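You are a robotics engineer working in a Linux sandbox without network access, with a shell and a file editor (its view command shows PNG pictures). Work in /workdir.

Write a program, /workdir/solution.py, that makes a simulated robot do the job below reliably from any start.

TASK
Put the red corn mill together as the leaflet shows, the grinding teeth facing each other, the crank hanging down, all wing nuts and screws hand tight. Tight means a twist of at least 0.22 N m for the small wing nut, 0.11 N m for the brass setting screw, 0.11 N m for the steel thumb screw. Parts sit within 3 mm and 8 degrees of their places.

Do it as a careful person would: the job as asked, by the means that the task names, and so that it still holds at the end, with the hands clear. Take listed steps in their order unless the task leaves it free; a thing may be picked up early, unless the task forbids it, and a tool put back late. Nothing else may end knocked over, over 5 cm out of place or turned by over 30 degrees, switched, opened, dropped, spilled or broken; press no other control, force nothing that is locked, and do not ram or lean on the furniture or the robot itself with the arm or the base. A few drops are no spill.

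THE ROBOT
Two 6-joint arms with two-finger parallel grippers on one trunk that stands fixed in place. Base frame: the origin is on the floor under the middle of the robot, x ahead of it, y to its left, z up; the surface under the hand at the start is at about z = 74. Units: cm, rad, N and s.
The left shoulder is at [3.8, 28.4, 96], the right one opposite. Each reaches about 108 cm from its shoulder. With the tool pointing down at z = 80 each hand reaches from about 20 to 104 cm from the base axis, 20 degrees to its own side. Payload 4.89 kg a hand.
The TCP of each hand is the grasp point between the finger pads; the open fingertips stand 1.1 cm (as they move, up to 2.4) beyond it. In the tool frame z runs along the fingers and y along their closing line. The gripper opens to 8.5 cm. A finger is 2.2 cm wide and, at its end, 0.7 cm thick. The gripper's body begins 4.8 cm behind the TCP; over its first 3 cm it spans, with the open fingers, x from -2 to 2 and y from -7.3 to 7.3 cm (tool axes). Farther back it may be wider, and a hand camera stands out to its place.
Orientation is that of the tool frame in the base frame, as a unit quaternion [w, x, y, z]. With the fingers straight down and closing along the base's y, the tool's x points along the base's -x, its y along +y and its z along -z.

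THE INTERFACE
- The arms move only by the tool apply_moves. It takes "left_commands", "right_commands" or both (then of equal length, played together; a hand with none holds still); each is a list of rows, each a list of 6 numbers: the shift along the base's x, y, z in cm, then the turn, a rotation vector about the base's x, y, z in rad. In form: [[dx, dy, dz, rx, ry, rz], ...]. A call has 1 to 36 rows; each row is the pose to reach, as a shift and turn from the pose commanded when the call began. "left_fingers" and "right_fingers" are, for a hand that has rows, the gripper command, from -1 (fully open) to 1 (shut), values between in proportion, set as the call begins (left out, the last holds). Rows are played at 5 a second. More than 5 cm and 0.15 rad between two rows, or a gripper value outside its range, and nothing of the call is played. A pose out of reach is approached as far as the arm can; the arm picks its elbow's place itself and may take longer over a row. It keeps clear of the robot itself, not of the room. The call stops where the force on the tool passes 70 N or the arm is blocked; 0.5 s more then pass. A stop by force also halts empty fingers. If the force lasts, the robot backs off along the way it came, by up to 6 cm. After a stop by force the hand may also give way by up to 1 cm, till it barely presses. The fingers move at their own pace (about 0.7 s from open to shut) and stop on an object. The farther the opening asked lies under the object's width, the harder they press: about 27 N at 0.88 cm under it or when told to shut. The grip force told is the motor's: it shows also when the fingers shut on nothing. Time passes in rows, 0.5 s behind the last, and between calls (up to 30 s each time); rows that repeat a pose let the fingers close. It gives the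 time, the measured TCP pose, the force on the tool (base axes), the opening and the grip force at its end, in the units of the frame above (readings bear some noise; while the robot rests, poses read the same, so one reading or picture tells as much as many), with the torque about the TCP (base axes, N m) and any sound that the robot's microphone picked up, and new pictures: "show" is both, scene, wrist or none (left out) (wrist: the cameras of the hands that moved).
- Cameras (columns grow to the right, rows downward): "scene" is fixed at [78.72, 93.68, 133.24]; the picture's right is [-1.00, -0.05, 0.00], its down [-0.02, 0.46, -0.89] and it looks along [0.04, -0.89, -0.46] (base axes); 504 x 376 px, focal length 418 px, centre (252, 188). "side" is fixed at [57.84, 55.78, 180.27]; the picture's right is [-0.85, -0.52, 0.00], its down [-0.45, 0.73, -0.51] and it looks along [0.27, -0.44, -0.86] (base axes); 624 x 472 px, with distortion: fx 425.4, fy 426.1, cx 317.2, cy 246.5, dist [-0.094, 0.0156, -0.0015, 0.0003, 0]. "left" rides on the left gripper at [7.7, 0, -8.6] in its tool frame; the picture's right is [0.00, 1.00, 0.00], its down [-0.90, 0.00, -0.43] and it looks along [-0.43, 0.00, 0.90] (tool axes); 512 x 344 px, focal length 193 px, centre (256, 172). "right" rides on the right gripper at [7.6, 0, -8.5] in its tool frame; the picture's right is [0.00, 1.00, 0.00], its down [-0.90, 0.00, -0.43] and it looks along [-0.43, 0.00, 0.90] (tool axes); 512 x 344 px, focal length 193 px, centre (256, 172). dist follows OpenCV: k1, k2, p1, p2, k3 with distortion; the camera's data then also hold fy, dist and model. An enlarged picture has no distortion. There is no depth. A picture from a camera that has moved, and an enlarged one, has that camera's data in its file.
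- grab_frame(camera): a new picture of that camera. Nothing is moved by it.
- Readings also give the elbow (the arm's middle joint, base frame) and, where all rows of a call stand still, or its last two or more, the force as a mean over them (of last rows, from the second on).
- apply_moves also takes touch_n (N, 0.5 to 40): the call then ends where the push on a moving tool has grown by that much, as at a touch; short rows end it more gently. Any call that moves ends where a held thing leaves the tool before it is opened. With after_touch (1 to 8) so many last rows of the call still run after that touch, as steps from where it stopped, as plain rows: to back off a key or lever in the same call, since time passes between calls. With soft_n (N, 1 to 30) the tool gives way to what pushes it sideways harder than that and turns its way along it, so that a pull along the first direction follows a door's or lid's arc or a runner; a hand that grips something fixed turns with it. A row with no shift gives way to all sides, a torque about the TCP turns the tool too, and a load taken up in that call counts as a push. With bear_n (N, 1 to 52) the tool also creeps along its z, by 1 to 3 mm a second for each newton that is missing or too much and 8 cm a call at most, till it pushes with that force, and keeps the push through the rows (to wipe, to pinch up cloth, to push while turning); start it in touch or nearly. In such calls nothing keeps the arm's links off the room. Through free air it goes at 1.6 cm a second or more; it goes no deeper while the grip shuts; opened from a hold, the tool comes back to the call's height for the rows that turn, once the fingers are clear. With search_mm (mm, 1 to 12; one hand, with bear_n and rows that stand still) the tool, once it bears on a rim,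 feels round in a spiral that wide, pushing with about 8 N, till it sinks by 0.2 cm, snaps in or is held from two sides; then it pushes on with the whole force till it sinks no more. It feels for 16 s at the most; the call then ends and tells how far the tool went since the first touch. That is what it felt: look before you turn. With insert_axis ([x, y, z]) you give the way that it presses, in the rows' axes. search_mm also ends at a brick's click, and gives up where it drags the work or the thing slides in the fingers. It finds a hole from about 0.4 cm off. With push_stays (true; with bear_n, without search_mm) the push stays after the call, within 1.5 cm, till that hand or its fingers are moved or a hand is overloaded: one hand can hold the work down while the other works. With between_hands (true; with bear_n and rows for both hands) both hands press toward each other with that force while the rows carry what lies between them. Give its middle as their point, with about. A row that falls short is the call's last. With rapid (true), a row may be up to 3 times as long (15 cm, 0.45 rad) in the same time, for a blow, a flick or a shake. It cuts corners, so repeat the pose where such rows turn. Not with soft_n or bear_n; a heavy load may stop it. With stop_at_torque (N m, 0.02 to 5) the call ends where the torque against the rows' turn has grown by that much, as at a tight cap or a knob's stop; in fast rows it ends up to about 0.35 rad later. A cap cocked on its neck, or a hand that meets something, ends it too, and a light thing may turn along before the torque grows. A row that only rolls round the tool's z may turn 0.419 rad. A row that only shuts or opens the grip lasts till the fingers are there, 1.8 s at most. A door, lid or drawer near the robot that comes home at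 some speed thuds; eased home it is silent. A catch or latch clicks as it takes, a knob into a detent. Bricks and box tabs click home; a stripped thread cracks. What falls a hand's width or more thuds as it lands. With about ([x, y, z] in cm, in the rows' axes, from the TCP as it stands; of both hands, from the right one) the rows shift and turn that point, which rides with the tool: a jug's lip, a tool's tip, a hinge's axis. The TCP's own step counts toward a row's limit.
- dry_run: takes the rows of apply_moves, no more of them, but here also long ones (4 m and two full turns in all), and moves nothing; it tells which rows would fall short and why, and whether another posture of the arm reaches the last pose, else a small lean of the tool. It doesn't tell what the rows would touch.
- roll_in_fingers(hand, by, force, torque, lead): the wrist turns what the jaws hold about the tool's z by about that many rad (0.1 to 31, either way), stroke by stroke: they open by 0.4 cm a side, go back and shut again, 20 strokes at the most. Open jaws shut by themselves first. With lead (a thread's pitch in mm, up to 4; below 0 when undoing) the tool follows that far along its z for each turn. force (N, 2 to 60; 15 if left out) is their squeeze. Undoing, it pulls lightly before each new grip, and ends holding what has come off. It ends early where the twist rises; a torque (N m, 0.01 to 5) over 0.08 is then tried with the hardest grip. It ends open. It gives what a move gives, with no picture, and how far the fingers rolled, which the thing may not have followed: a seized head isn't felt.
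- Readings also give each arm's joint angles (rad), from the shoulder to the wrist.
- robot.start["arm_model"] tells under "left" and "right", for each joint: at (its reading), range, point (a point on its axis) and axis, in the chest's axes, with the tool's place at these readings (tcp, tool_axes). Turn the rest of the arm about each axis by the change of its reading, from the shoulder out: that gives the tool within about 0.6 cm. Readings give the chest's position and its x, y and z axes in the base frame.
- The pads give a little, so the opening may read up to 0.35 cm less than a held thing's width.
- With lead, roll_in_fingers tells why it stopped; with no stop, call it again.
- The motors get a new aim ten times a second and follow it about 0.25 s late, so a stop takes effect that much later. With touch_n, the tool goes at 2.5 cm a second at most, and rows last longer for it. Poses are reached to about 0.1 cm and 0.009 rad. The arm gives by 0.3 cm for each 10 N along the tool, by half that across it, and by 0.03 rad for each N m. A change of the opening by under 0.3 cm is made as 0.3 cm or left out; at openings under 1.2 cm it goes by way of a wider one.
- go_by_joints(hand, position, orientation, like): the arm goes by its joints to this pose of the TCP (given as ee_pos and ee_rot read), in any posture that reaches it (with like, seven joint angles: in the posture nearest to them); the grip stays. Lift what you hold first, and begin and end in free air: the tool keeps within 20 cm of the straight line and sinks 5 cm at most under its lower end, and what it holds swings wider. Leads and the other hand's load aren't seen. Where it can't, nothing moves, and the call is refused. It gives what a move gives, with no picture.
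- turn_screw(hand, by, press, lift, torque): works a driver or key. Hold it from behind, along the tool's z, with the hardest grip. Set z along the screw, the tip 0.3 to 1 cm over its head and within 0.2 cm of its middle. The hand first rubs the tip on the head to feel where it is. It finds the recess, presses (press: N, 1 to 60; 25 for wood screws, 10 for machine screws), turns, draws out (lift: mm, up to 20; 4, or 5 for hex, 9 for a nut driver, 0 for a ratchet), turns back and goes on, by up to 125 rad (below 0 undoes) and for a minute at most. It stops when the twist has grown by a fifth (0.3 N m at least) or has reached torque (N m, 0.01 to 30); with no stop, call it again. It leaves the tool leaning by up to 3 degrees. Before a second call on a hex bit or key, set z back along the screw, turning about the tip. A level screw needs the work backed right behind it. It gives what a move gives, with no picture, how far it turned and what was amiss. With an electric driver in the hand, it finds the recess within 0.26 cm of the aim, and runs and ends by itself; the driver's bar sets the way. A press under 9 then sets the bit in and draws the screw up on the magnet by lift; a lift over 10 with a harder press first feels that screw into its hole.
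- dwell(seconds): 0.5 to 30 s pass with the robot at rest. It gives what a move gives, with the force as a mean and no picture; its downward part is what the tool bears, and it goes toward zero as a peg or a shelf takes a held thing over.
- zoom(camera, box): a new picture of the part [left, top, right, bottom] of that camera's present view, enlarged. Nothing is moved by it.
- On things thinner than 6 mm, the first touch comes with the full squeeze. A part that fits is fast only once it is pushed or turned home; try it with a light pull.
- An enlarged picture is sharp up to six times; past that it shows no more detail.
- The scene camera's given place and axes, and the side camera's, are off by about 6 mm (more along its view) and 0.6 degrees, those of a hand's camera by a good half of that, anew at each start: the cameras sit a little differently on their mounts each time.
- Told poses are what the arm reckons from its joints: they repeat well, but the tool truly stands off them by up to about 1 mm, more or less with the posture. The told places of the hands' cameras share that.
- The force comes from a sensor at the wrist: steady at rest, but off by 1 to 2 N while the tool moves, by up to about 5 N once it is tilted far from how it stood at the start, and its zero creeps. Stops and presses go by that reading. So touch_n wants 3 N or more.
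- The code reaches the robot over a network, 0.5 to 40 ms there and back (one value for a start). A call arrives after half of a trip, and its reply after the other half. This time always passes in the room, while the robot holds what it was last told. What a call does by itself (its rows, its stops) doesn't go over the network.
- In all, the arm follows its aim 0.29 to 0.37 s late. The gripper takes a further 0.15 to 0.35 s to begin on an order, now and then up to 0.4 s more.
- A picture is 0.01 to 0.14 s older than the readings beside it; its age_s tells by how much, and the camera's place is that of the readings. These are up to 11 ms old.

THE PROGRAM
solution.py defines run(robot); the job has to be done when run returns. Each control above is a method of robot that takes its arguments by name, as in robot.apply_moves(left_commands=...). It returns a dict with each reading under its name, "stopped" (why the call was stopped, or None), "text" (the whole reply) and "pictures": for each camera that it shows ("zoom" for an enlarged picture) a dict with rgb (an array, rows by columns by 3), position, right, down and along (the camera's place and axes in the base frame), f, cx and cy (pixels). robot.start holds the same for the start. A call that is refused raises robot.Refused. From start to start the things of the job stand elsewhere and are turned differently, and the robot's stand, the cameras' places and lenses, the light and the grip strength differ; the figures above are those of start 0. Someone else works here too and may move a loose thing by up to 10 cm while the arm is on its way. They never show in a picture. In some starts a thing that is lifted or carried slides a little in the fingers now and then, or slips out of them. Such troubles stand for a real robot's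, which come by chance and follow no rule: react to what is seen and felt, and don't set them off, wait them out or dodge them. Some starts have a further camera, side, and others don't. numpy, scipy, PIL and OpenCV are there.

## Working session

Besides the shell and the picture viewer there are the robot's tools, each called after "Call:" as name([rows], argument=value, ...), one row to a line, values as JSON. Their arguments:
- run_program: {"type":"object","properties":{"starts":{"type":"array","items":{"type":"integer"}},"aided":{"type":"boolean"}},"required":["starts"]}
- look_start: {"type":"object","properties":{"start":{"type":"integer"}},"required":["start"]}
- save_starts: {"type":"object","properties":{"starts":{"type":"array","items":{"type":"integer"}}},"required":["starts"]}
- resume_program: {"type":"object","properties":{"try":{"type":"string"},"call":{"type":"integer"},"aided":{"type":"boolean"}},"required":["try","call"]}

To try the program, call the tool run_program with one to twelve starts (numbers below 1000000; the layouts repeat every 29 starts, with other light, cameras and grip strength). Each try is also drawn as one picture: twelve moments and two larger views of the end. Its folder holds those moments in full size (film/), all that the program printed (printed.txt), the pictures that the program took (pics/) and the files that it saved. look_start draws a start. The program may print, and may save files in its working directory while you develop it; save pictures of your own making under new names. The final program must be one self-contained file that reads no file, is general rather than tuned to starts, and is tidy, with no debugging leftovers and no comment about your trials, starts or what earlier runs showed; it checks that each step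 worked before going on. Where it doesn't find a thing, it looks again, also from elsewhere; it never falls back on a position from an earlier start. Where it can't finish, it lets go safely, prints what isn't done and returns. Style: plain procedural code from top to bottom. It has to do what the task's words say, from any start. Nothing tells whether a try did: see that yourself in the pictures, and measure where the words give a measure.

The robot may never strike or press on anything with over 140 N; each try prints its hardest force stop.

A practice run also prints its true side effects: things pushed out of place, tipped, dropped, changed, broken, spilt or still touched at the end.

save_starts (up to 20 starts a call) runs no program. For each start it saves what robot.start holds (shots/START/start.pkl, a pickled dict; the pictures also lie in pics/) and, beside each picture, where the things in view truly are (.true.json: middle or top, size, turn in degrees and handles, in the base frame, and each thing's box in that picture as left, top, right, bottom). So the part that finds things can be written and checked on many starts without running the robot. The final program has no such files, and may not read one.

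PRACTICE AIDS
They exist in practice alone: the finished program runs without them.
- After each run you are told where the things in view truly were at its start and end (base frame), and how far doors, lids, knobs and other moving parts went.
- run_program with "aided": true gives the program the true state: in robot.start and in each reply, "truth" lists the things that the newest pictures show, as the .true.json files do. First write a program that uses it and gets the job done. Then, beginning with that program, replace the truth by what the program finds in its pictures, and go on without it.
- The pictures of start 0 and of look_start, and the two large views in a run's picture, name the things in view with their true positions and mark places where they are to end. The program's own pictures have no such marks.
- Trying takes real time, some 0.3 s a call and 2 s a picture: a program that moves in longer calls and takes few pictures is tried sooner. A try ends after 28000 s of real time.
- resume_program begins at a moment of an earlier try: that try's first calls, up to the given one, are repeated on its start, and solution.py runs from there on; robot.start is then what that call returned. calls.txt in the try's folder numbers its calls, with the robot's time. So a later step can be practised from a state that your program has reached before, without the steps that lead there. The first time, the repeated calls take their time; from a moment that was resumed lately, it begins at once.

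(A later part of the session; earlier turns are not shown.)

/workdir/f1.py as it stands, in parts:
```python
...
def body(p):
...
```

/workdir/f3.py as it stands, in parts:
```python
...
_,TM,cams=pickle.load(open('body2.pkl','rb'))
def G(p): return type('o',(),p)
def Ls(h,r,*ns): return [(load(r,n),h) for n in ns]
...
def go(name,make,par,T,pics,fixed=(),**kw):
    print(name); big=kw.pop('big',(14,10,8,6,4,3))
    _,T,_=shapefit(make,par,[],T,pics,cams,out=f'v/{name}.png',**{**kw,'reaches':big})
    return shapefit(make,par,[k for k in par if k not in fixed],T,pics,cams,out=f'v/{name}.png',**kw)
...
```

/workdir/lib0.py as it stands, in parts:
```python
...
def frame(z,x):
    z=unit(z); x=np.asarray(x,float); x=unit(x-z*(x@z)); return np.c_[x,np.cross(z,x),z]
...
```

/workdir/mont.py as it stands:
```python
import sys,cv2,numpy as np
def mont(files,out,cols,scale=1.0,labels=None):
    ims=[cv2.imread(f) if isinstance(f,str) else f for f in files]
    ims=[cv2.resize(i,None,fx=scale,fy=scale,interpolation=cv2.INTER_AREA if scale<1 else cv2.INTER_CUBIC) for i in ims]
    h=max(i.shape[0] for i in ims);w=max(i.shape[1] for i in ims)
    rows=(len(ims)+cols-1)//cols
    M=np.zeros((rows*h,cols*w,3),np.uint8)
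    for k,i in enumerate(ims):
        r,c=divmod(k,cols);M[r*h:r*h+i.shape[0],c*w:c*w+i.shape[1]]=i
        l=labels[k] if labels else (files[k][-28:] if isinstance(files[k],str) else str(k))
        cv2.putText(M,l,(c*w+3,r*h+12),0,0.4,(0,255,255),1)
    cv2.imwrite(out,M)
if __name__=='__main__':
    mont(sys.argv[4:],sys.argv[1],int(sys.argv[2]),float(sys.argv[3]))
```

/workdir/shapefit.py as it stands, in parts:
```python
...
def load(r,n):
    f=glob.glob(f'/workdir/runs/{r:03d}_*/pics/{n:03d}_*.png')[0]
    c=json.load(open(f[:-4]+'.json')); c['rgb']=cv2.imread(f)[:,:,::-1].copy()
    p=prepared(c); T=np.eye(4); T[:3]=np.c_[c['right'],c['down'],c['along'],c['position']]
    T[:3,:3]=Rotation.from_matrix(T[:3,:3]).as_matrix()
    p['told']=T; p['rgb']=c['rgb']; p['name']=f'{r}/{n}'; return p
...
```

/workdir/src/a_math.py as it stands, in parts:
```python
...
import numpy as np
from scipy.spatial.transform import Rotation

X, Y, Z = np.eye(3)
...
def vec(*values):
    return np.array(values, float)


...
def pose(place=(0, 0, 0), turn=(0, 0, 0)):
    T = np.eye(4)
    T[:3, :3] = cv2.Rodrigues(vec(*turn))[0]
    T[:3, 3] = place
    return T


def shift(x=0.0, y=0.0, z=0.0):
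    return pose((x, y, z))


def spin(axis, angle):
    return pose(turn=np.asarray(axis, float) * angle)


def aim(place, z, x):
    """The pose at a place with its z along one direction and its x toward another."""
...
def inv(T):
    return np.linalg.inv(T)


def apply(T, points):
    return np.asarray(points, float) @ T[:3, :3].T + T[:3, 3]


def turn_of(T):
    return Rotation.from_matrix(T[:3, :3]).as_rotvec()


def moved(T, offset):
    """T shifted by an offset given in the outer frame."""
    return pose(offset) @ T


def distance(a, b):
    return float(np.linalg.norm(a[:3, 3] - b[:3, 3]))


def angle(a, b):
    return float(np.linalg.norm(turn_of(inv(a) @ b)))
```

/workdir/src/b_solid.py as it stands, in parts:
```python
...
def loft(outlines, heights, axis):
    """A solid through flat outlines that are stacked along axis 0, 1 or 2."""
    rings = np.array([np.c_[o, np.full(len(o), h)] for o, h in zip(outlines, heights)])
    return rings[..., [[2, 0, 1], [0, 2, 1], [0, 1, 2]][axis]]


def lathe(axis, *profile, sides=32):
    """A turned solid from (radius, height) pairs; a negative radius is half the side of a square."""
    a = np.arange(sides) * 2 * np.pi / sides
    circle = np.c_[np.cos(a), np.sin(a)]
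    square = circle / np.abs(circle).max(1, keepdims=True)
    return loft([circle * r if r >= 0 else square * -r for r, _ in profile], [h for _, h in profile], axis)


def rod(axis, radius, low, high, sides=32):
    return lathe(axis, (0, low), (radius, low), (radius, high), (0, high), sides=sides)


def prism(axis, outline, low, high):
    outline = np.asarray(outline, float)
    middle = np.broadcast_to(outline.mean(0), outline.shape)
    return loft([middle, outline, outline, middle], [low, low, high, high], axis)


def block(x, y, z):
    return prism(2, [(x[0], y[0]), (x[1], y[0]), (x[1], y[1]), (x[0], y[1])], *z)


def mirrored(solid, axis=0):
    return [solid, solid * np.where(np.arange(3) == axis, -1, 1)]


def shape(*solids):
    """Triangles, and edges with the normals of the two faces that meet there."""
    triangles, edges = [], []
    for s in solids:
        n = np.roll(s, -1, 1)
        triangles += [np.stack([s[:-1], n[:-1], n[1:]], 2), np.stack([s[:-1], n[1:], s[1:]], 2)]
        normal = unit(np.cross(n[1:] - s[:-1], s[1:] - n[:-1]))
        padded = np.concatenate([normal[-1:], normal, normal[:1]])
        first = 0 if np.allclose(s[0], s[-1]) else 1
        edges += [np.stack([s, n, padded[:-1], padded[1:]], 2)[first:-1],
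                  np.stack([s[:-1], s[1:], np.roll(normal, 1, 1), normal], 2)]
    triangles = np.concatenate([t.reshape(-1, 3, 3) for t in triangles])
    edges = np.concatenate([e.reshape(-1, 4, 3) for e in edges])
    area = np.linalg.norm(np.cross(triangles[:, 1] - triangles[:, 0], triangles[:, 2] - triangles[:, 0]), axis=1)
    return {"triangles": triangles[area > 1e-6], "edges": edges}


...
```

View /workdir/v/a.png

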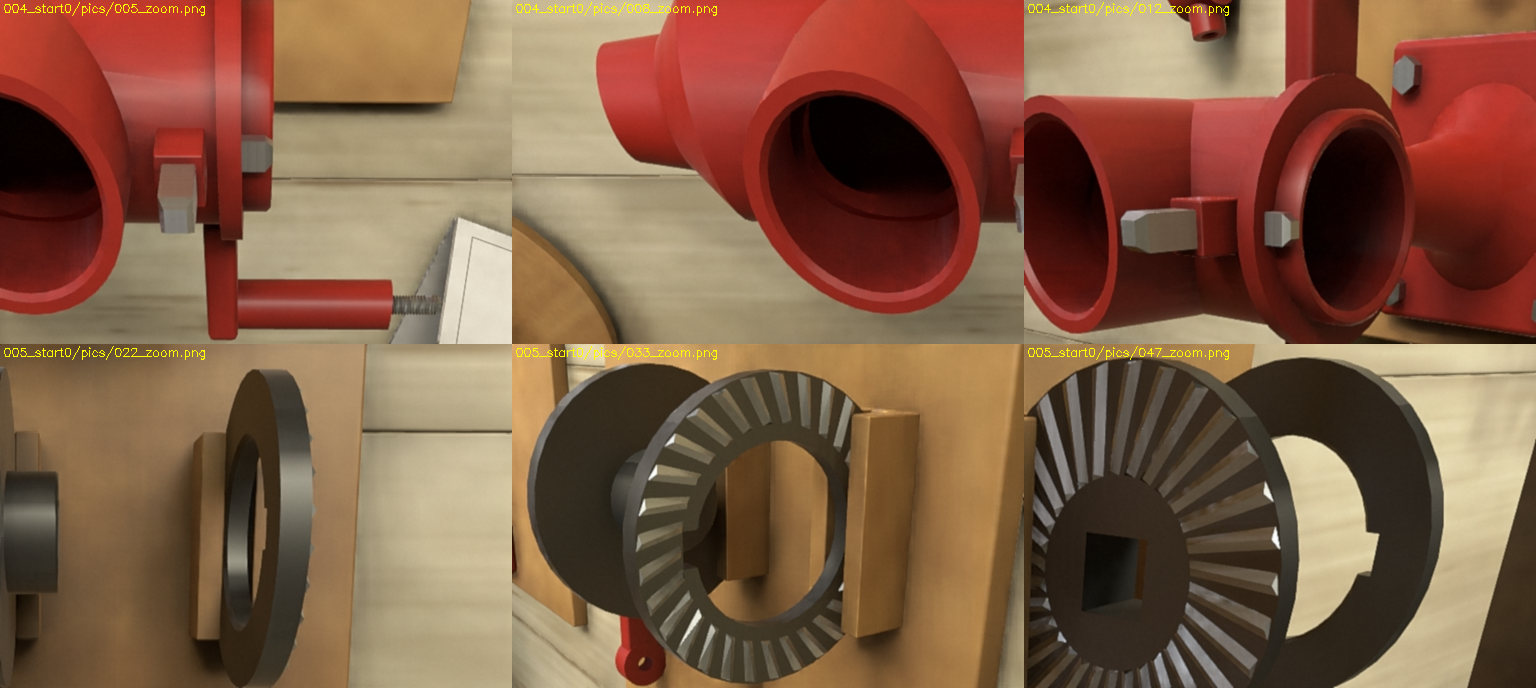

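```bash
cd /workdir; cat > f8.py <<'E'
exec(open('f3.py').read().split("if __name__")[0])
exec(open('f1.py').read().split("exec(open('shapefit.py').read())")[1].split("par=dict")[0])
bp=pickle.load(open('body2.pkl','rb'))[0]
def ring(p):
    g=G(p); a0=np.arcsin(g.w/g.ri); a=np.linspace(a0,2*np.pi-a0,34); c=np.c_[np.sin(a),np.cos(a)]
    inner=lambda r:np.r_[[(g.w,g.top)],c*r,[(-g.w,g.top)]]
    outer=np.r_[[(.05,1)],c,[(-.05,1)]]*g.ro
    return shape(loft([inner(g.ri+g.c),outer,outer,inner(g.ri),inner(g.ri),inner(g.ri+g.c)],[0,0,g.t,g.t,g.c,0],1))
go('ring',ring,dict(ri=2.45,c=.11,ro=4.09,t=.69,w=.45,top=2.85),shift(80.5,34.5,79.05),Ls('left',5,22,33,47,13),tsig=(.3,.3,.3,.02,.03,.02),cols=4,sc=1,blockers=[(shape(rod(1,4.09,0,.7)),shift(80.5,27.6,79.1))])
def key(p):
    g=G(p); return shape(prism(2,[(-g.w,-.8),(g.w,-.8),(g.w,g.y),(g.w2,0),(-g.w2,0),(-g.w,g.y)],2.3,g.top))
go('key',key,dict(w=.35,y=-.2,w2=.2,top=2.7),TM,Ls('left',4,5,12,16,17),tsig=(.03,.03,.03,.002,.002,.002),cols=4,sc=1,blockers=[(body(bp),TM)],big=(4,3),reaches=(8,6,4,3,2,2))
cv2.imwrite('v/a.png',np.vstack([cv2.imread(f'v/{n}.png') for n in ('ring','key')]))
E
python3 f8.py
```

```text
ring
inl [0.82, 0.75, 0.73, 0.69]

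pose [80.564 34.525 79.062] [-0.001 -0.    -0.   ]
inl [0.8, 0.77, 0.83, 0.74]
ri=2.451, c=0.092, ro=4.091, t=0.686, w=0.471, top=2.807
pose [80.564 34.527 79.064] [-0.     0.001 -0.   ]
key
inl [0.97, 0.72, 0.72]

pose [85.595  0.315 90.534] [-0.002 -0.    -0.001]
inl [0.93, 0.76, 0.7]
w=0.352, y=-0.156?, w2=0.200, top=2.714
pose [85.595  0.312 90.528] [-0.002 -0.    -0.001]
```

```bash
cd /workdir; python3 - <<'E'
s=open('src/a_math.py').read()
s=s.replace("from scipy.spatial.transform import Rotation\n","from scipy.spatial import cKDTree\nfrom scipy.spatial.transform import Rotation\n")
s=s.rstrip()+'''


def between(a, b, share):
    """The pose that share of the way from a to b."""
    T = a @ pose(turn=turn_of(inv(a) @ b) * share)
    T[:3, 3] = a[:3, 3] + (b - a)[:3, 3] * share
    return T


'''
open('src/a_math.py','w').write(s)
s=open('src/b_solid.py').read()
s=s.replace('''    """Triangles, and edges with the normals of the two faces that meet there."""''','''    """Triangles, edges with the normals of the two faces that meet there, and points all over the surface."""''')
s=s.replace('''    return {"triangles": triangles[area > 1e-6], "edges": edges}
''','''    chance = np.random.default_rng(0)
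    picked = triangles[chance.choice(len(area), int(area.sum() * 6), p=area / area.sum())]
    points = np.r_[triangles.reshape(-1, 3), (picked * chance.dirichlet([0.5] * 3, len(picked))[..., None]).sum(1)]
    points = points[np.unique(np.round(points / 0.45), axis=0, return_index=True)[1]]
    return {"triangles": triangles[area > 1e-6], "edges": edges, "points": points}
''')
open('src/b_solid.py','w').write(s.rstrip()+'\n\n\n')
E
cat > src/c_things.py <<'E'
# ---------------------------------------------------------------- the mill's parts, each in its own frame

def body_solids():
    """The origin is on the mill's axis in the spigot's face; y points out of the front and z up."""
    return [lathe(1, (0, -9), (2.04, -9), (2.04, -0.16), (2.2, 0), (2.3, 0), (2.4, -0.1), (2.4, -0.8), (3.09, -0.8),
                  (3.09, -1.41), (2.69, -1.41), (2.69, -10.8), (1.5, -12), (1.29, -13.6), (0.87, -13.6),
                  (0.87, -11.6), (0, -11.6)),
            lathe(2, (2.7, 0), (2.7, 5.19), (2.27, 5.19), (2.27, 1.8), (0, 1.8)) + (0, -6.3, 0),
            *mirrored(block((2.6, 6.35), (-1.94, -1.02), (-0.856, 0.856))),
            *mirrored(lathe(1, (0, -1.02), (0.743, -1.02), (0.743, 4), (0.3, 4), (0.3, 5.57), (0.22, 5.65), (0, 5.65),
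                            sides=24) + (5.6, 0, 0)),
            prism(2, [(-0.35, -0.8), (0.35, -0.8), (0.35, -0.16), (0.2, 0), (-0.2, 0), (-0.35, -0.16)], 2.3, 2.71),
            lathe(2, (-0.59, 2.5), (-0.59, 4), (-0.41, 4), (-0.41, 5.45), (-0.28, 5.8), (0, 5.8), sides=8)
            + (0, -2.31, 0),
            rod(2, 1.5, -10, -2.3) + (0, -6.3, 0),
            block((-4.75, 4.75), (-11.21, -1.39), (-15.5, -14.63))]


def ring_solids():
    a = np.linspace(0.193, 2 * np.pi - 0.193, 34)
    circle = np.c_[np.sin(a), np.cos(a)]
    bore, mouth = (np.r_[[(0.47, 2.81)], circle * r, [(-0.47, 2.81)]] for r in (2.45, 2.55))
    rim = np.r_[[(0.05, 1)], circle, [(-0.05, 1)]] * 4.09
    return [loft([mouth, rim, rim, bore, bore, mouth], [0, 0, 0.69, 0.69, 0.1, 0], 1)]


def auger_solids():
    turns = np.linspace(0, 4.25, 103)[:, None]
    radius, side = vec(1.11, 1.99, 1.99, 1.11), vec(-0.31, -0.2, 0.2, 0.31)
    flights = np.stack([radius * np.sin(2 * np.pi * turns), -9.7 + 2.15 * turns + side,
                        radius * np.cos(2 * np.pi * turns)], -1)
    return [flights, lathe(1, (0, -17.35), (-0.32, -17.35), (-0.563, -16.75), (-0.563, -14.55), (0.8, -14.55),
                           (0.8, -11.32), (1.11, -11.32), (1.99, -10.43), (1.99, -10.13), (1.21, -10.13),
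                           (1.21, -0.34), (1.99, -0.34), (1.99, 0), (-0.804, 0), (-0.804, 1.56), (-0.52, 2.12),
                           (0.5, 2.12), (0.5, 3.34), (0.4, 3.44), (0, 3.44))]


def guard_solids():
    a = np.linspace(-1.048, 1.048, 9)[:, None]
    radius, side = vec(4.49, 4.8, 4.8, 4.49), vec(1.19, 1.19, 3.8, 3.8)
    arch = np.stack([radius * np.sin(a), side + 0 * a, radius * np.cos(a) - 4], -1)
    first, last = (np.broadcast_to(end.mean(0), (1, 4, 3)) for end in arch[[0, -1]])
    return [np.concatenate([first, arch, last]),
            lathe(2, (-0.418, 0), (-0.754, 0), (-0.754, 1.6), (-0.418, 1.6), (-0.418, 0), sides=8),
            block((-0.59, 0.59), (0.754, 1.21), (0.62, 1.15)), block((-0.49, 0.49), (1.21, 3.58), (0.78, 2.96))]


def screw_solids(half_head, shank, collar):
    head = half_head + [(-x, z) for x, z in half_head[::-1]]
    return [lathe(2, (0, 0), (shank, 0), (shank, 1.9), (collar, 1.9), (collar, 2.2), (0, 2.2), sides=24),
            prism(1, head, -0.28, 0.28)]


NUT = shape(lathe(2, (0.32, 0), (0.84, 0), (0.7, 1), (0.32, 1), (0.32, 0), sides=24),
            *mirrored(prism(1, [(0.5, 0.05), (1.7, 0.8), (1.7, 1.7), (1.19, 1.9), (0.5, 0.98)], -0.227, 0.227)))
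SOCKET = shape(rod(2, 1.1, -0.2, 1.8))
SHAPES = {
    "mill": shape(*body_solids()),
    "ring": shape(*ring_solids()),
    "auger": shape(*auger_solids()),
    "disc": shape(lathe(1, (-0.83, 0), (4.09, 0), (4.09, 0.69), (1.59, 0.69), (1.59, 2.02), (-0.83, 2.02), (-0.83, 0))),
    "thimble": shape(lathe(2, (0, 0), (1, 0), (1, 1.5), (0.78, 1.62), (0, 1.62))),
    "yoke": shape(lathe(1, (0.4, -0.51), (1.08, -0.51), (1.08, 0.9), (0.4, 0.9), (0.4, -0.51)),
                  *mirrored(lathe(1, (0.49, -0.5), (1.09, -0.5), (1.09, 0.5), (0.49, 0.5), (0.49, -0.5)) + (5.6, 0, 0)),
                  *mirrored(block((0.8, 4.8), (-0.454, 0.454), (-0.7, 0.7)))),
    "first wing nut": NUT,
    "second wing nut": NUT,
    "setting screw": shape(*screw_solids([(0.69, 2.13), (2, 2.65), (2, 3.62), (1.5, 4)], 0.4, 0.7)),
    "collar": shape(lathe(2, (0.827, 0), (1.39, 0), (1.39, 0.9), (0.9, 0.9), (0.827, 0.82), (0.827, 0))),
    "crank": shape(lathe(1, (-0.585, -1.1), (1.4, -1.1), (1.4, 1.1), (-0.585, 1.1), (-0.585, -1.1)),
                   lathe(2, (0.785, 1), (0.785, 2.19), (0.3, 2.19), (0.3, 1), sides=24),
                   prism(1, [(-0.89, -1), (0.89, -1), (0.62, -12.7), (-0.62, -12.7)], -0.4, 0.4),
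                   lathe(1, (0, -0.4), (1.1, -0.4), (1.41, -0.9), (1.41, -7.5), (0.9, -7.92), (0, -7.92), sides=24)
                   + (0, 0, -12)),
    "thumb screw": shape(*screw_solids([(0.58, 2.07), (1.4, 2.62), (1.4, 3.62), (0.9, 4)], 0.3, 0.65)),
    "guard": shape(*guard_solids()),
    "hopper": shape(lathe(2, (1.77, 0), (2.16, 0), (2.16, 1.75), (2.69, 1.75), (6.25, 9.3), (6.14, 10.76),
                          (5.83, 10.76), (5.83, 9.3), (1.77, 1.75), (1.77, 0))),
    "cover": shape(lathe(2, (0, 0), (5.45, 0), (5.45, 0.76), (6.5, 0.76), (6.5, 1.5), (1.25, 1.7), (1.25, 3.8),
                         (0.96, 4.1), (0, 4.1))),
    "board": shape(block((-19.85, 5.95), (-17.65, 8.1), (-16.5, -15.5)),
                   lathe(2, (4.2, -14.63), (2.2, -13), (1.5, -10)) + (0, -6.3, 0)),
    "backdrop": shape(prism(1, [(10, -16.5), (10.2, -16.5), (25.2, 11), (25, 11)], -3, 55)),
    "ring holder": shape(block((-3.05, 3.05), (-0.7, -0.05), (-4.1, -2.3)),
                         block((-3.05, 3.05), (0.85, 1.45), (-4.1, -2.3))),
    "disc holder": shape(block((-3.05, 3.05), (-0.7, -0.1), (-4.1, -2.35)),
                         block((-3.05, 3.05), (0.8, 1.45), (-4.1, -2.35)),
                         block((-14.4, 14), (-11.95, 11.3), (-5.1, -4.1)),
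                         *[block((x, x + 2), (y, y + 0.7), (-4.1, -3.1)) for x in (-0.25, 5.3) for y in (-8.7, -6.8)],
                         *[rod(2, 0.25, -4.1, -3.5, sides=8) + (11, y, 0) for y in (2.6, 8.45)]),
    "auger holder": shape(*[s for y in ((-9.85, -8.7), (-1.95, -0.65))
                            for s in mirrored(block((1.7, 2.8), y, (-2.8, -1.1)))]),
    "guard holder": shape(block((-0.6, 0.6), (-0.6, 0.6), (-2.05, 0))),
    "setting screw holder": SOCKET,
    "thumb screw holder": SOCKET,
}

FORWARD, BACKWARD = spin(X, -np.pi / 2), spin(X, np.pi / 2)
SEATS = {  # in the mill's frame and in the leaflet's order
    "ring": shift(y=-0.8),
    "auger": shift(),
    "disc": shift(y=0.1),
    "thimble": shift(y=2.15) @ FORWARD,
    "yoke": shift(y=4.5),
    "first wing nut": shift(-5.6, 5) @ FORWARD,
    "second wing nut": shift(5.6, 5) @ FORWARD,
    "setting screw": shift(y=3.77) @ FORWARD,
    "collar": shift(y=-13.6) @ BACKWARD,
    "crank": shift(y=-15.65),
    "thumb screw": shift(0, -15.65, 0.56),
    "guard": shift(0, -2.31, 4),
    "hopper": shift(0, -6.3, 3.44),
    "cover": shift(0, -6.3, 13.44),
}

link = {}       # the robot
readings = {}   # its latest readings
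where = {}      # the poses of the things that have been found, in the base frame
hands = {"left": {"lens": shift(), "load": None}, "right": {"lens": shift(), "load": None}}


class Setback(Exception):
    """A step did not go as it should."""


E
cat > src/d_arm.py <<'E'
# ---------------------------------------------------------------- the arms' geometry and the room around them

SHOULDER = vec(6, 42, 0)
UPPER_ARM, FOREARM, WRIST = 42.5, 39.2, (13.4, 10, 24.2)
JOINT_RANGE = np.array([(-2.9, 2.9), (-1.6, 1.9), (0.15, 2.8), (-1.1, 4.7), (0, 2.9), (-3.0, 3.0)])
MIRROR = {"left": np.eye(4), "right": np.diag(vec(1, -1, 1, 1))}


def call(control, **arguments):
    reply = getattr(link["robot"], control)(**arguments)
    readings.update(reply)
    return reply


def tool(hand):
    w, x, y, z = readings[hand + "_ee_rot"]
    return pose(readings[hand + "_ee_pos"], Rotation.from_quat([x, y, z, w]).as_rotvec())


def joints(hand):
    return np.delete(vec(*readings[hand + "_joint angles"]), 2)


def width(hand):
    return readings[hand + "_gripper_width"]


def shoulder(hand):
    return pose(link["robot"].start["chest position"]) @ MIRROR[hand] @ pose(SHOULDER)


def posture(hand, q):
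    """The tool's pose for six joint angles, and the places of the joints from the elbow on."""
    elbow = shoulder(hand) @ spin(Z, -q[0]) @ spin(Y, q[1]) @ shift(z=UPPER_ARM)
    first = elbow @ spin(Y, q[2]) @ shift(z=FOREARM) @ spin(Y, -q[3])
    second = first @ shift(y=-WRIST[0])
    third = second @ shift(x=WRIST[1]) @ spin(X, q[4] - np.pi / 2) @ spin(Y, np.pi) @ spin(Z, -q[5])
    return third @ shift(z=WRIST[2]) @ MIRROR[hand], np.array([T[:3, 3] for T in (elbow, first, second, third)])


def reach(hand, target):
    """The joint angles that take the tool to a pose with the elbow up, or None."""
    T = inv(shoulder(hand)) @ target @ MIRROR[hand] @ shift(z=-WRIST[2])
    swing = np.arctan2(T[1, 3], T[0, 3]) + np.arcsin(min(1, WRIST[0] / np.hypot(T[0, 3], T[1, 3])))
    T = spin(Z, -swing) @ T
    pitch = np.arctan2(-T[0, 2], -T[2, 2])
    x, z = T[0, 3] - WRIST[1] * np.cos(pitch), T[2, 3] + WRIST[1] * np.sin(pitch)
    bend = np.arccos(np.clip((x * x + z * z - UPPER_ARM ** 2 - FOREARM ** 2) / (2 * UPPER_ARM * FOREARM), -1, 1))
    lift = np.arctan2(x, z) - np.arctan2(FOREARM * np.sin(bend), UPPER_ARM + FOREARM * np.cos(bend))
    q = vec(-swing, lift, bend, lift + bend - pitch, np.arccos(np.clip(-T[1, 2], -1, 1)), np.arctan2(-T[1, 0], T[1, 1]))
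    return q if ((q >= JOINT_RANGE[:, 0]) & (q <= JOINT_RANGE[:, 1])).all() else None


def fingertip(opening):
    """How far the fingertips stand beyond the TCP."""
    return np.sqrt(5.75 ** 2 - (opening / 2 - 0.55) ** 2) - 3.3


def gripper_boxes(opening):
    """Boxes round one finger, the gripper's body and its camera, as x, y and z ranges in the tool's frame."""
    y, tip = opening / 2, fingertip(opening)
    return np.array([((-1.1, 1.1), (y, y + 0.7), (tip - 0.8, tip)),
                     ((-1.1, 1.1), (y, y + 1.35), (tip - 3.7, tip - 0.8)),
                     ((-1.95, 1.95), (y, y + 1.5), (-8, tip - 3.7)),
                     ((-1.35, 1.35), (y, y + 3.2), (-8, tip - 3.9)),
                     ((-1.35, 1.35), (0, y / 2 + 4.8), (-8, -4.3)),
                     ((-1.35, 1.35), (0, 6.8), (-10.3, -6)),
                     ((-1.95, 1.95), (0, 3.7), (-8, -4.8)),
                     ((-3.3, 3.3), (0, 3.75), (-12, -7.9)),
                     ((-5.4, 0), (0, 2), (-12, -8.2)),
                     ((0, 9.6), (0, 1.5), (-11.5, -8.2))])


def arm_balls(T, places):
    """Centres and radii of balls that fill an arm from the elbow to the gripper's base."""
    ends = np.r_[places, [apply(T, (0, 0, -15))]]
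    centres = np.concatenate([np.linspace(a, b, n) for a, b, n in zip(ends, ends[1:], (10, 4, 4, 4))])
    return np.r_[centres, [apply(T, (0, 0, -12))]], np.r_[np.full(19, 5.6), 4.8, 4.2, 4.0, 3.9]


def surroundings(hand, without=()):
    """What a hand has to keep clear of: points on all things, and balls that fill the other arm."""
    held = [h["load"] for h in hands.values()]
    points = [apply(T, SHAPES[name]["points"]) for name, T in where.items() if name not in (*held, *without)]
    other = "right" if hand == "left" else "left"
    T, places = posture(other, joints(other))
    centres, radii = arm_balls(T, places)
    centres = np.r_[centres, apply(T, [(0, 0, -1), (0, 3, -6), (0, -3, -6), (7.5, 0, -10)])]
    return cKDTree(np.concatenate(points or [np.zeros((1, 3))])), centres, np.r_[radii, 6, 5, 5, 3.5]


def clearance(hand, q, opening, around, load=None):
    """The least gap between an arm, with the points of its load (tool frame), and its surroundings."""
    tree, others, other_radii = around
    T, places = posture(hand, q)
    centres, radii = arm_balls(T, places)
    boxes = gripper_boxes(opening)
    near = np.r_[tree.data[tree.query_ball_point(apply(T, (1, 0, -5)), 14)], others]
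    near = apply(inv(T), near)
    near[:, 1] = np.abs(near[:, 1])
    outside = np.maximum(boxes[..., 0] - near[:, None], near[:, None] - boxes[..., 1])
    gaps = (np.linalg.norm(np.maximum(outside, 0), axis=2) + np.minimum(outside.max(2), 0)).min(1)
    gaps[-len(others):] -= other_radii + 2
    up = T[2, :3]
    lowest = T[2, 3] + min((boxes * (up * (1, side, 1))[:, None]).min(2).sum(1).min() for side in (1, -1))
    gap = min(gaps.min(), lowest - link["table"], (tree.query(centres)[0] - radii).min() - 0.5,
              (centres[:, 2] - radii).min() - link["table"] - 0.5,
              (np.linalg.norm(centres[:, None] - others, axis=2) - radii[:, None] - other_radii).min() - 2)
    if load is not None:
        points = apply(T, load)
        gap = min(gap, tree.query(points, distance_upper_bound=5)[0].min() - 0.2, points[:, 2].min() - link["table"])
    return min(gap, 4)


def load_points(hand):
    name = hands[hand]["load"]
    return apply(hands[hand]["grip"], SHAPES[name]["points"][::2]) if name else None


# ---------------------------------------------------------------- moving

def play(hand, poses, **options):
    """Plays tool poses as the rows of one call."""
    start = tool(hand)
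    rows = [np.r_[(T - start)[:3, 3], turn_of(T @ inv(start))].tolist() for T in poses]
    return call("apply_moves", **{hand + "_commands": rows}, **options)


def glide(hand, path, speed=3.0, rate=0.11, **options):
    """Moves through tool poses with a gentle start and end; speed and rate are per row. Tells what stopped it."""
    path = [tool(hand), *path]
    costs = [max(distance(a, b) / speed, angle(a, b) / rate, 1e-6) for a, b in zip(path, path[1:])]
    marks = np.r_[0, np.cumsum(costs)]
    pieces = int(np.ceil(marks[-1] / 24))
    count = np.arange(int(np.ceil(marks[-1] / pieces)) + 2)
    steps = np.cumsum(np.minimum(1, np.minimum(count + 1, len(count) - count) / 3))
    for piece in range(pieces):
        at = np.interp((piece + steps / steps[-1]) * marks[-1] / pieces, marks, np.arange(len(path)))
        index = np.minimum(at.astype(int), len(path) - 2)
        stopped = play(hand, [between(path[k], path[k + 1], a - k) for k, a in zip(index, at)], **options)["stopped"]
        if stopped:
            return stopped
    return None


def go(hand, *path, **options):
    """A move that is not meant to touch anything."""
    stopped = glide(hand, path, **options)
    if not stopped and (distance(tool(hand), path[-1]) > 0.5 or angle(tool(hand), path[-1]) > 0.05):
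        stopped = glide(hand, path[-1:], **options)
    if stopped or distance(tool(hand), path[-1]) > 1:
        raise Setback(f"the {hand} hand did not get there ({stopped or 'it fell short'})")


def joint_path(corners):
    path = []
    for a, b in zip(corners, corners[1:]):
        path += list(np.linspace(a, b, int((np.abs(b - a) * (80, 70, 45, 25, 25, 10)).max() / 1.5) + 2)[1:])
    return path


def travel(hand, target):
    """Goes to a tool pose by the shortest of several ways that keeps clear of everything."""
    first, last = joints(hand), reach(hand, target)
    if last is None:
        raise Setback(f"the {hand} hand cannot reach that pose")
    around, load = surroundings(hand), load_points(hand)

    def gap(q):
        return clearance(hand, q, width(hand), around, load)

    def detours(T):
        offsets = [(0, 0, 4), (-3, 0, 9), (-8, 0, 16), (-20, 0, 24), -6 * T[:3, 2], 4 * Z - 12 * T[:3, 2]]
        found = [reach(hand, moved(T, offset)) for offset in offsets]
        return [[]] + [[q] for q in found if q is not None]

    ways = [joint_path([first, *a, *b, last]) for a in detours(tool(hand)) for b in detours(target)]
    first_gap, last_gap = gap(first), gap(last)
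    for margin in (2, 0.8):
        for way in sorted(ways, key=len):
            steps = np.arange(1, len(way) + 1)
            need = np.minimum(margin, np.minimum(first_gap + 0.15 * steps, last_gap + 0.15 * steps[::-1]) - 0.3)
            if all(gap(way[k]) >= need[k] for k in np.argsort(steps % 6, kind="stable")):
                return go(hand, *[posture(hand, q)[0] for q in way], speed=3.0 if load is not None else 4.5, rate=0.13)
    raise Setback(f"there is no free way for the {hand} hand")


def set_fingers(hand, opening):
    play(hand, [tool(hand)], **{hand + "_fingers": float(np.clip(1 - opening / 4.25, -1, 1))})


E
cat > t1.py <<'E'
import pickle,time,types
for f in ('a_math','b_solid','c_things','d_arm'): exec(open(f'/workdir/src/{f}.py').read())
np.set_printoptions(precision=3,suppress=True,linewidth=200)
s=pickle.load(open('shots/0/start.pkl','rb')); link['robot']=types.SimpleNamespace(start=s); readings.update(s); link['table']=74
M=shift(85.5,.3,90.5)
where.update({'mill':M,'board':M,'backdrop':M,'ring':shift(80.5,34.5,79.05),'disc':shift(80.5,27.6,79.1),'auger':shift(70.2,34.35,77.8),'guard':shift(70.5,3.45,77.05),'setting screw':shift(91.5,24.2,75.2)@spin(Z,np.pi/2),'thumb screw':shift(70.5,-14.5,75.2)@spin(Z,np.pi/2)})
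for n in list(where):
    if n+' holder' in SHAPES: where[n+' holder']=where[n]
if __name__=='__main__':
  for h in hands:
    T,p=posture(h,joints(h)); print(T[:3,3],tool(h)[:3,3],angle(T,tool(h)),reach(h,tool(h)),joints(h),p[0],s[h+'_elbow'])
  print({k:(len(v['points']),len(v['triangles'])) for k,v in SHAPES.items()})
  t=time.time(); a=surroundings('left'); print(time.time()-t)
  q=reach('left',aim((80.5,34.8,84),-Z,X)); t=time.time(); print(q,clearance('left',q,3,a),time.time()-t)
E
time python3 t1.py
```

```text
[ 51.967  20.964 113.574] [ 51.99  21.01 113.61] 0.0010205306320831252 [ 0.16  -0.011  1.599  1.588  1.571  0.16 ] [ 0.161 -0.01   1.599  1.588  1.571  0.161] [  5.581  42.068 138.498] [5.4, 41.4, 138.49]
[ 58.376 -22.247 112.105] [ 58.3  -22.24 112.12] 0.0010205306320832446 [0.119 0.121 1.498 1.619 1.571 0.119] [0.119 0.122 1.497 1.62  1.571 0.119] [ 11.136 -41.386 138.184] [11.0, -40.7, 138.19]
{'mill': (4109, 1872), 'ring': (475, 360), 'auger': (1228, 1968), 'disc': (628, 384), 'thimble': (85, 192), 'yoke': (375, 800), 'first wing nut': (91, 232), 'second wing nut': (91, 232), 'setting screw': (126, 224), 'collar': (115, 320), 'crank': (795, 608), 'thumb screw': (94, 224), 'guard': (373, 168), 'hopper': (2762, 576), 'cover': (1457, 448), 'board': (6250, 144), 'backdrop': (11863, 16), 'ring holder': (285, 32), 'disc holder': (5990, 176), 'auger holder': (189, 64), 'guard holder': (48, 16), 'setting screw holder': (89, 128), 'thumb screw holder': (89, 128)}
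0.009171247482299805Traceback (most recent call last):
  File "/workdir/t1.py", line 14, in <module>
    q=reach('left',aim((80.5,34.8,84),-Z,X)); t=time.time(); print(q,clearance('left',q,3,a),time.time()-t)
                                                                     ~~~~~~~~~^^^^^^^^^^^^^^
  File "<string>", line 95, in clearance
  File "<string>", line 34, in posture
TypeError: 'NoneType' object is not subscriptable

real	0m0.704s
user	0m0.728s
sys	0m0.088s
```

```bash
cd /workdir; python3 - <<'E'
import pickle
for n in range(20):
    s=pickle.load(open(f'shots/{n}/start.pkl','rb'))
    print(n,[(k,v['rgb'].shape[:2],round(v['f']),'dist' in v and v['dist'] is not None) for k,v in s['pictures'].items()])
print({k:v for k,v in s['pictures']['left'].items() if k!='rgb'})
E
cat shots/0/pics/000_side.true.json | head -c 1500; cat runs/006_start0/calls.txt | head -8
```

```text
0 [('scene', (376, 504), 418, False), ('right', (344, 512), 193, False), ('left', (344, 512), 193, False), ('side', (472, 624), 425, True)]
1 [('scene', (376, 504), 417, False), ('right', (344, 512), 193, False), ('left', (344, 512), 193, False), ('side', (472, 624), 435, True)]
2 [('scene', (376, 504), 463, False), ('right', (344, 512), 193, False), ('left', (344, 512), 193, False), ('side', (472, 624), 477, True)]
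3 [('scene', (376, 504), 397, False), ('right', (344, 512), 193, False), ('left', (344, 512), 193, False), ('side', (472, 624), 596, True)]
4 [('scene', (376, 504), 488, False), ('right', (344, 512), 193, False), ('left', (344, 512), 193, False), ('side', (472, 624), 596, True)]
5 [('scene', (376, 504), 413, False), ('right', (344, 512), 193, False), ('left', (344, 512), 193, False), ('side', (472, 624), 596, True)]
6 [('scene', (376, 504), 516, False), ('right', (344, 512), 193, False), ('left', (344, 512), 193, False), ('side', (472, 624), 487, True)]
7 [('scene', (376, 504), 499, False), ('right', (344, 512), 193, False), ('left', (344, 512), 193, False), ('side', (472, 624), 596, True)]
8 [('scene', (376, 504), 466, False), ('right', (344, 512), 193, False), ('left', (344, 512), 193, False), ('side', (472, 624), 596, True)]
9 [('scene', (376, 504), 498, False), ('right', (344, 512), 193, False), ('left', (344, 512), 193, False), ('side', (472, 624), 596, True)]
10 [('scene', (376, 504), 485, False), ('right', (344, 512), 193, False), ('left', (344, 512), 193, False), ('side', (472, 624), 513, True)]
11 [('scene', (376, 504), 411, False), ('right', (344, 512), 193, False), ('left', (344, 512), 193, False), ('side', (472, 624), 596, True)]
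12 [('scene', (376, 504), 456, False), ('right', (344, 512), 193, False), ('left', (344, 512), 193, False), ('side', (472, 624), 483, True)]
13 [('scene', (376, 504), 409, False), ('right', (344, 512), 193, False), ('left', (344, 512), 193, False), ('side', (472, 624), 494, True)]
14 [('scene', (376, 504), 516, False), ('right', (344, 512), 193, False), ('left', (344, 512), 193, False), ('side', (472, 624), 466, True)]
15 [('scene', (376, 504), 406, False), ('right', (344, 512), 193, False), ('left', (344, 512), 193, False), ('side', (472, 624), 429, True)]
16 [('scene', (376, 504), 459, False), ('right', (344, 512), 193, False), ('left', (344, 512), 193, False), ('side', (472, 624), 558, True)]
17 [('scene', (376, 504), 452, False), ('right', (344, 512), 193, False), ('left', (344, 512), 193, False), ('side', (472, 624), 500, True)]
18 [('scene', (376, 504), 516, False), ('right', (344, 512), 193, False), ('left', (344, 512), 193, False), ('side', (472, 624), 488, True)]
19 [('scene', (376, 504), 486, False), ('right', (344, 512), 193, False), ('left', (344, 512), 193, False), ('side', (472, 624), 596, True)]
{'position': array([ 51.65,  19.89, 121.26]), 'right': array([ 0.0034,  1.    , -0.0014]), 'down': array([ 0.9012, -0.0025,  0.4336]), 'along': array([ 0.4335, -0.0028, -0.9012]), 'f': 193.0, 'cx': 256.0, 'cy': 172.0, 'age_s': 0.045}
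{"time_s": 0.0, "things": [{"name": "notched grinding ring", "centre": [80.5, 34.9, 79.0], "size": [8.0, 8.0, 0.8], "yaw": 90.0, "tilt": 90, "foot_top_z": [75.0, 83.0], "box": [269, 344, 298, 366]}, {"name": "feed auger", "centre": [70.2, 27.4, 77.8], "size": [4.0, 4.0, 20.8], "yaw": 0.0, "tilt": 90, "foot_top_z": [75.6, 79.9], "box": [311, 318, 357, 391]}, {"name": "hubbed grinding disc", "centre": [80.5, 28.6, 79.1], "size": [8.1, 8.1, 2.1], "yaw": 90.0, "tilt": 90, "foot_top_z": [75.0, 83.1], "box": [284, 321, 313, 343]}, {"name": "brass thrust thimble", "centre": [78.0, -6.7, 75.8], "size": [2.0, 2.0, 1.6], "yaw": -76.0, "tilt": 0, "foot_top_z": [75.0, 76.6], "box": [368, 238, 375, 246]}, {"name": "bridge yoke", "centre": [84.0, 20.2, 76.1], "size": [2.1, 13.3, 1.4], "yaw": 91.0, "tilt": 90, "foot_top_z": [75.0, 77.1], "box": [282, 291, 326, 320]}, {"name": "brass shaft collar", "centre": [74.9, -12.8, 75.4], "size": [2.7, 2.7, 0.9], "yaw": -56.0, "tilt": 0, "foot_top_z": [75.0, 75.9], "box": [385, 227, 395, 237]}, {"name": "mill crank", "centre": [73.2, -27.7, 75.4], "size": [9.0, 2.8, 15.6], "yaw": -76.0, "tilt": 90, "foot_top_z": [74.0, 76.8], "box": [389, 192, 443, 217]}, {"name": "arched plate guard", "centre": [70.5, 5.0, 77.6], "size": [4.6, 8.3, 4.8], "yaw": -90.0, "tilt": 3, "foot_top_z": [75.1, 80.1], "box": [358, 274, 390, 300]}, {"name": "funnel hopper", "centre": [69.1, -45.0, 79.4], "size": [12.3, 12.3, 10.8], "yaw": -95.0, "tilt": 0, "foot_top_z": [74.0, 841 1.9 s apply_moves
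2 4.5 s apply_moves
3 4.5 s grab_frame
4 4.6 s zoom
5 6.0 s apply_moves
6 9.1 s apply_moves
7 9.1 s grab_frame
8 9.2 s zoom
```

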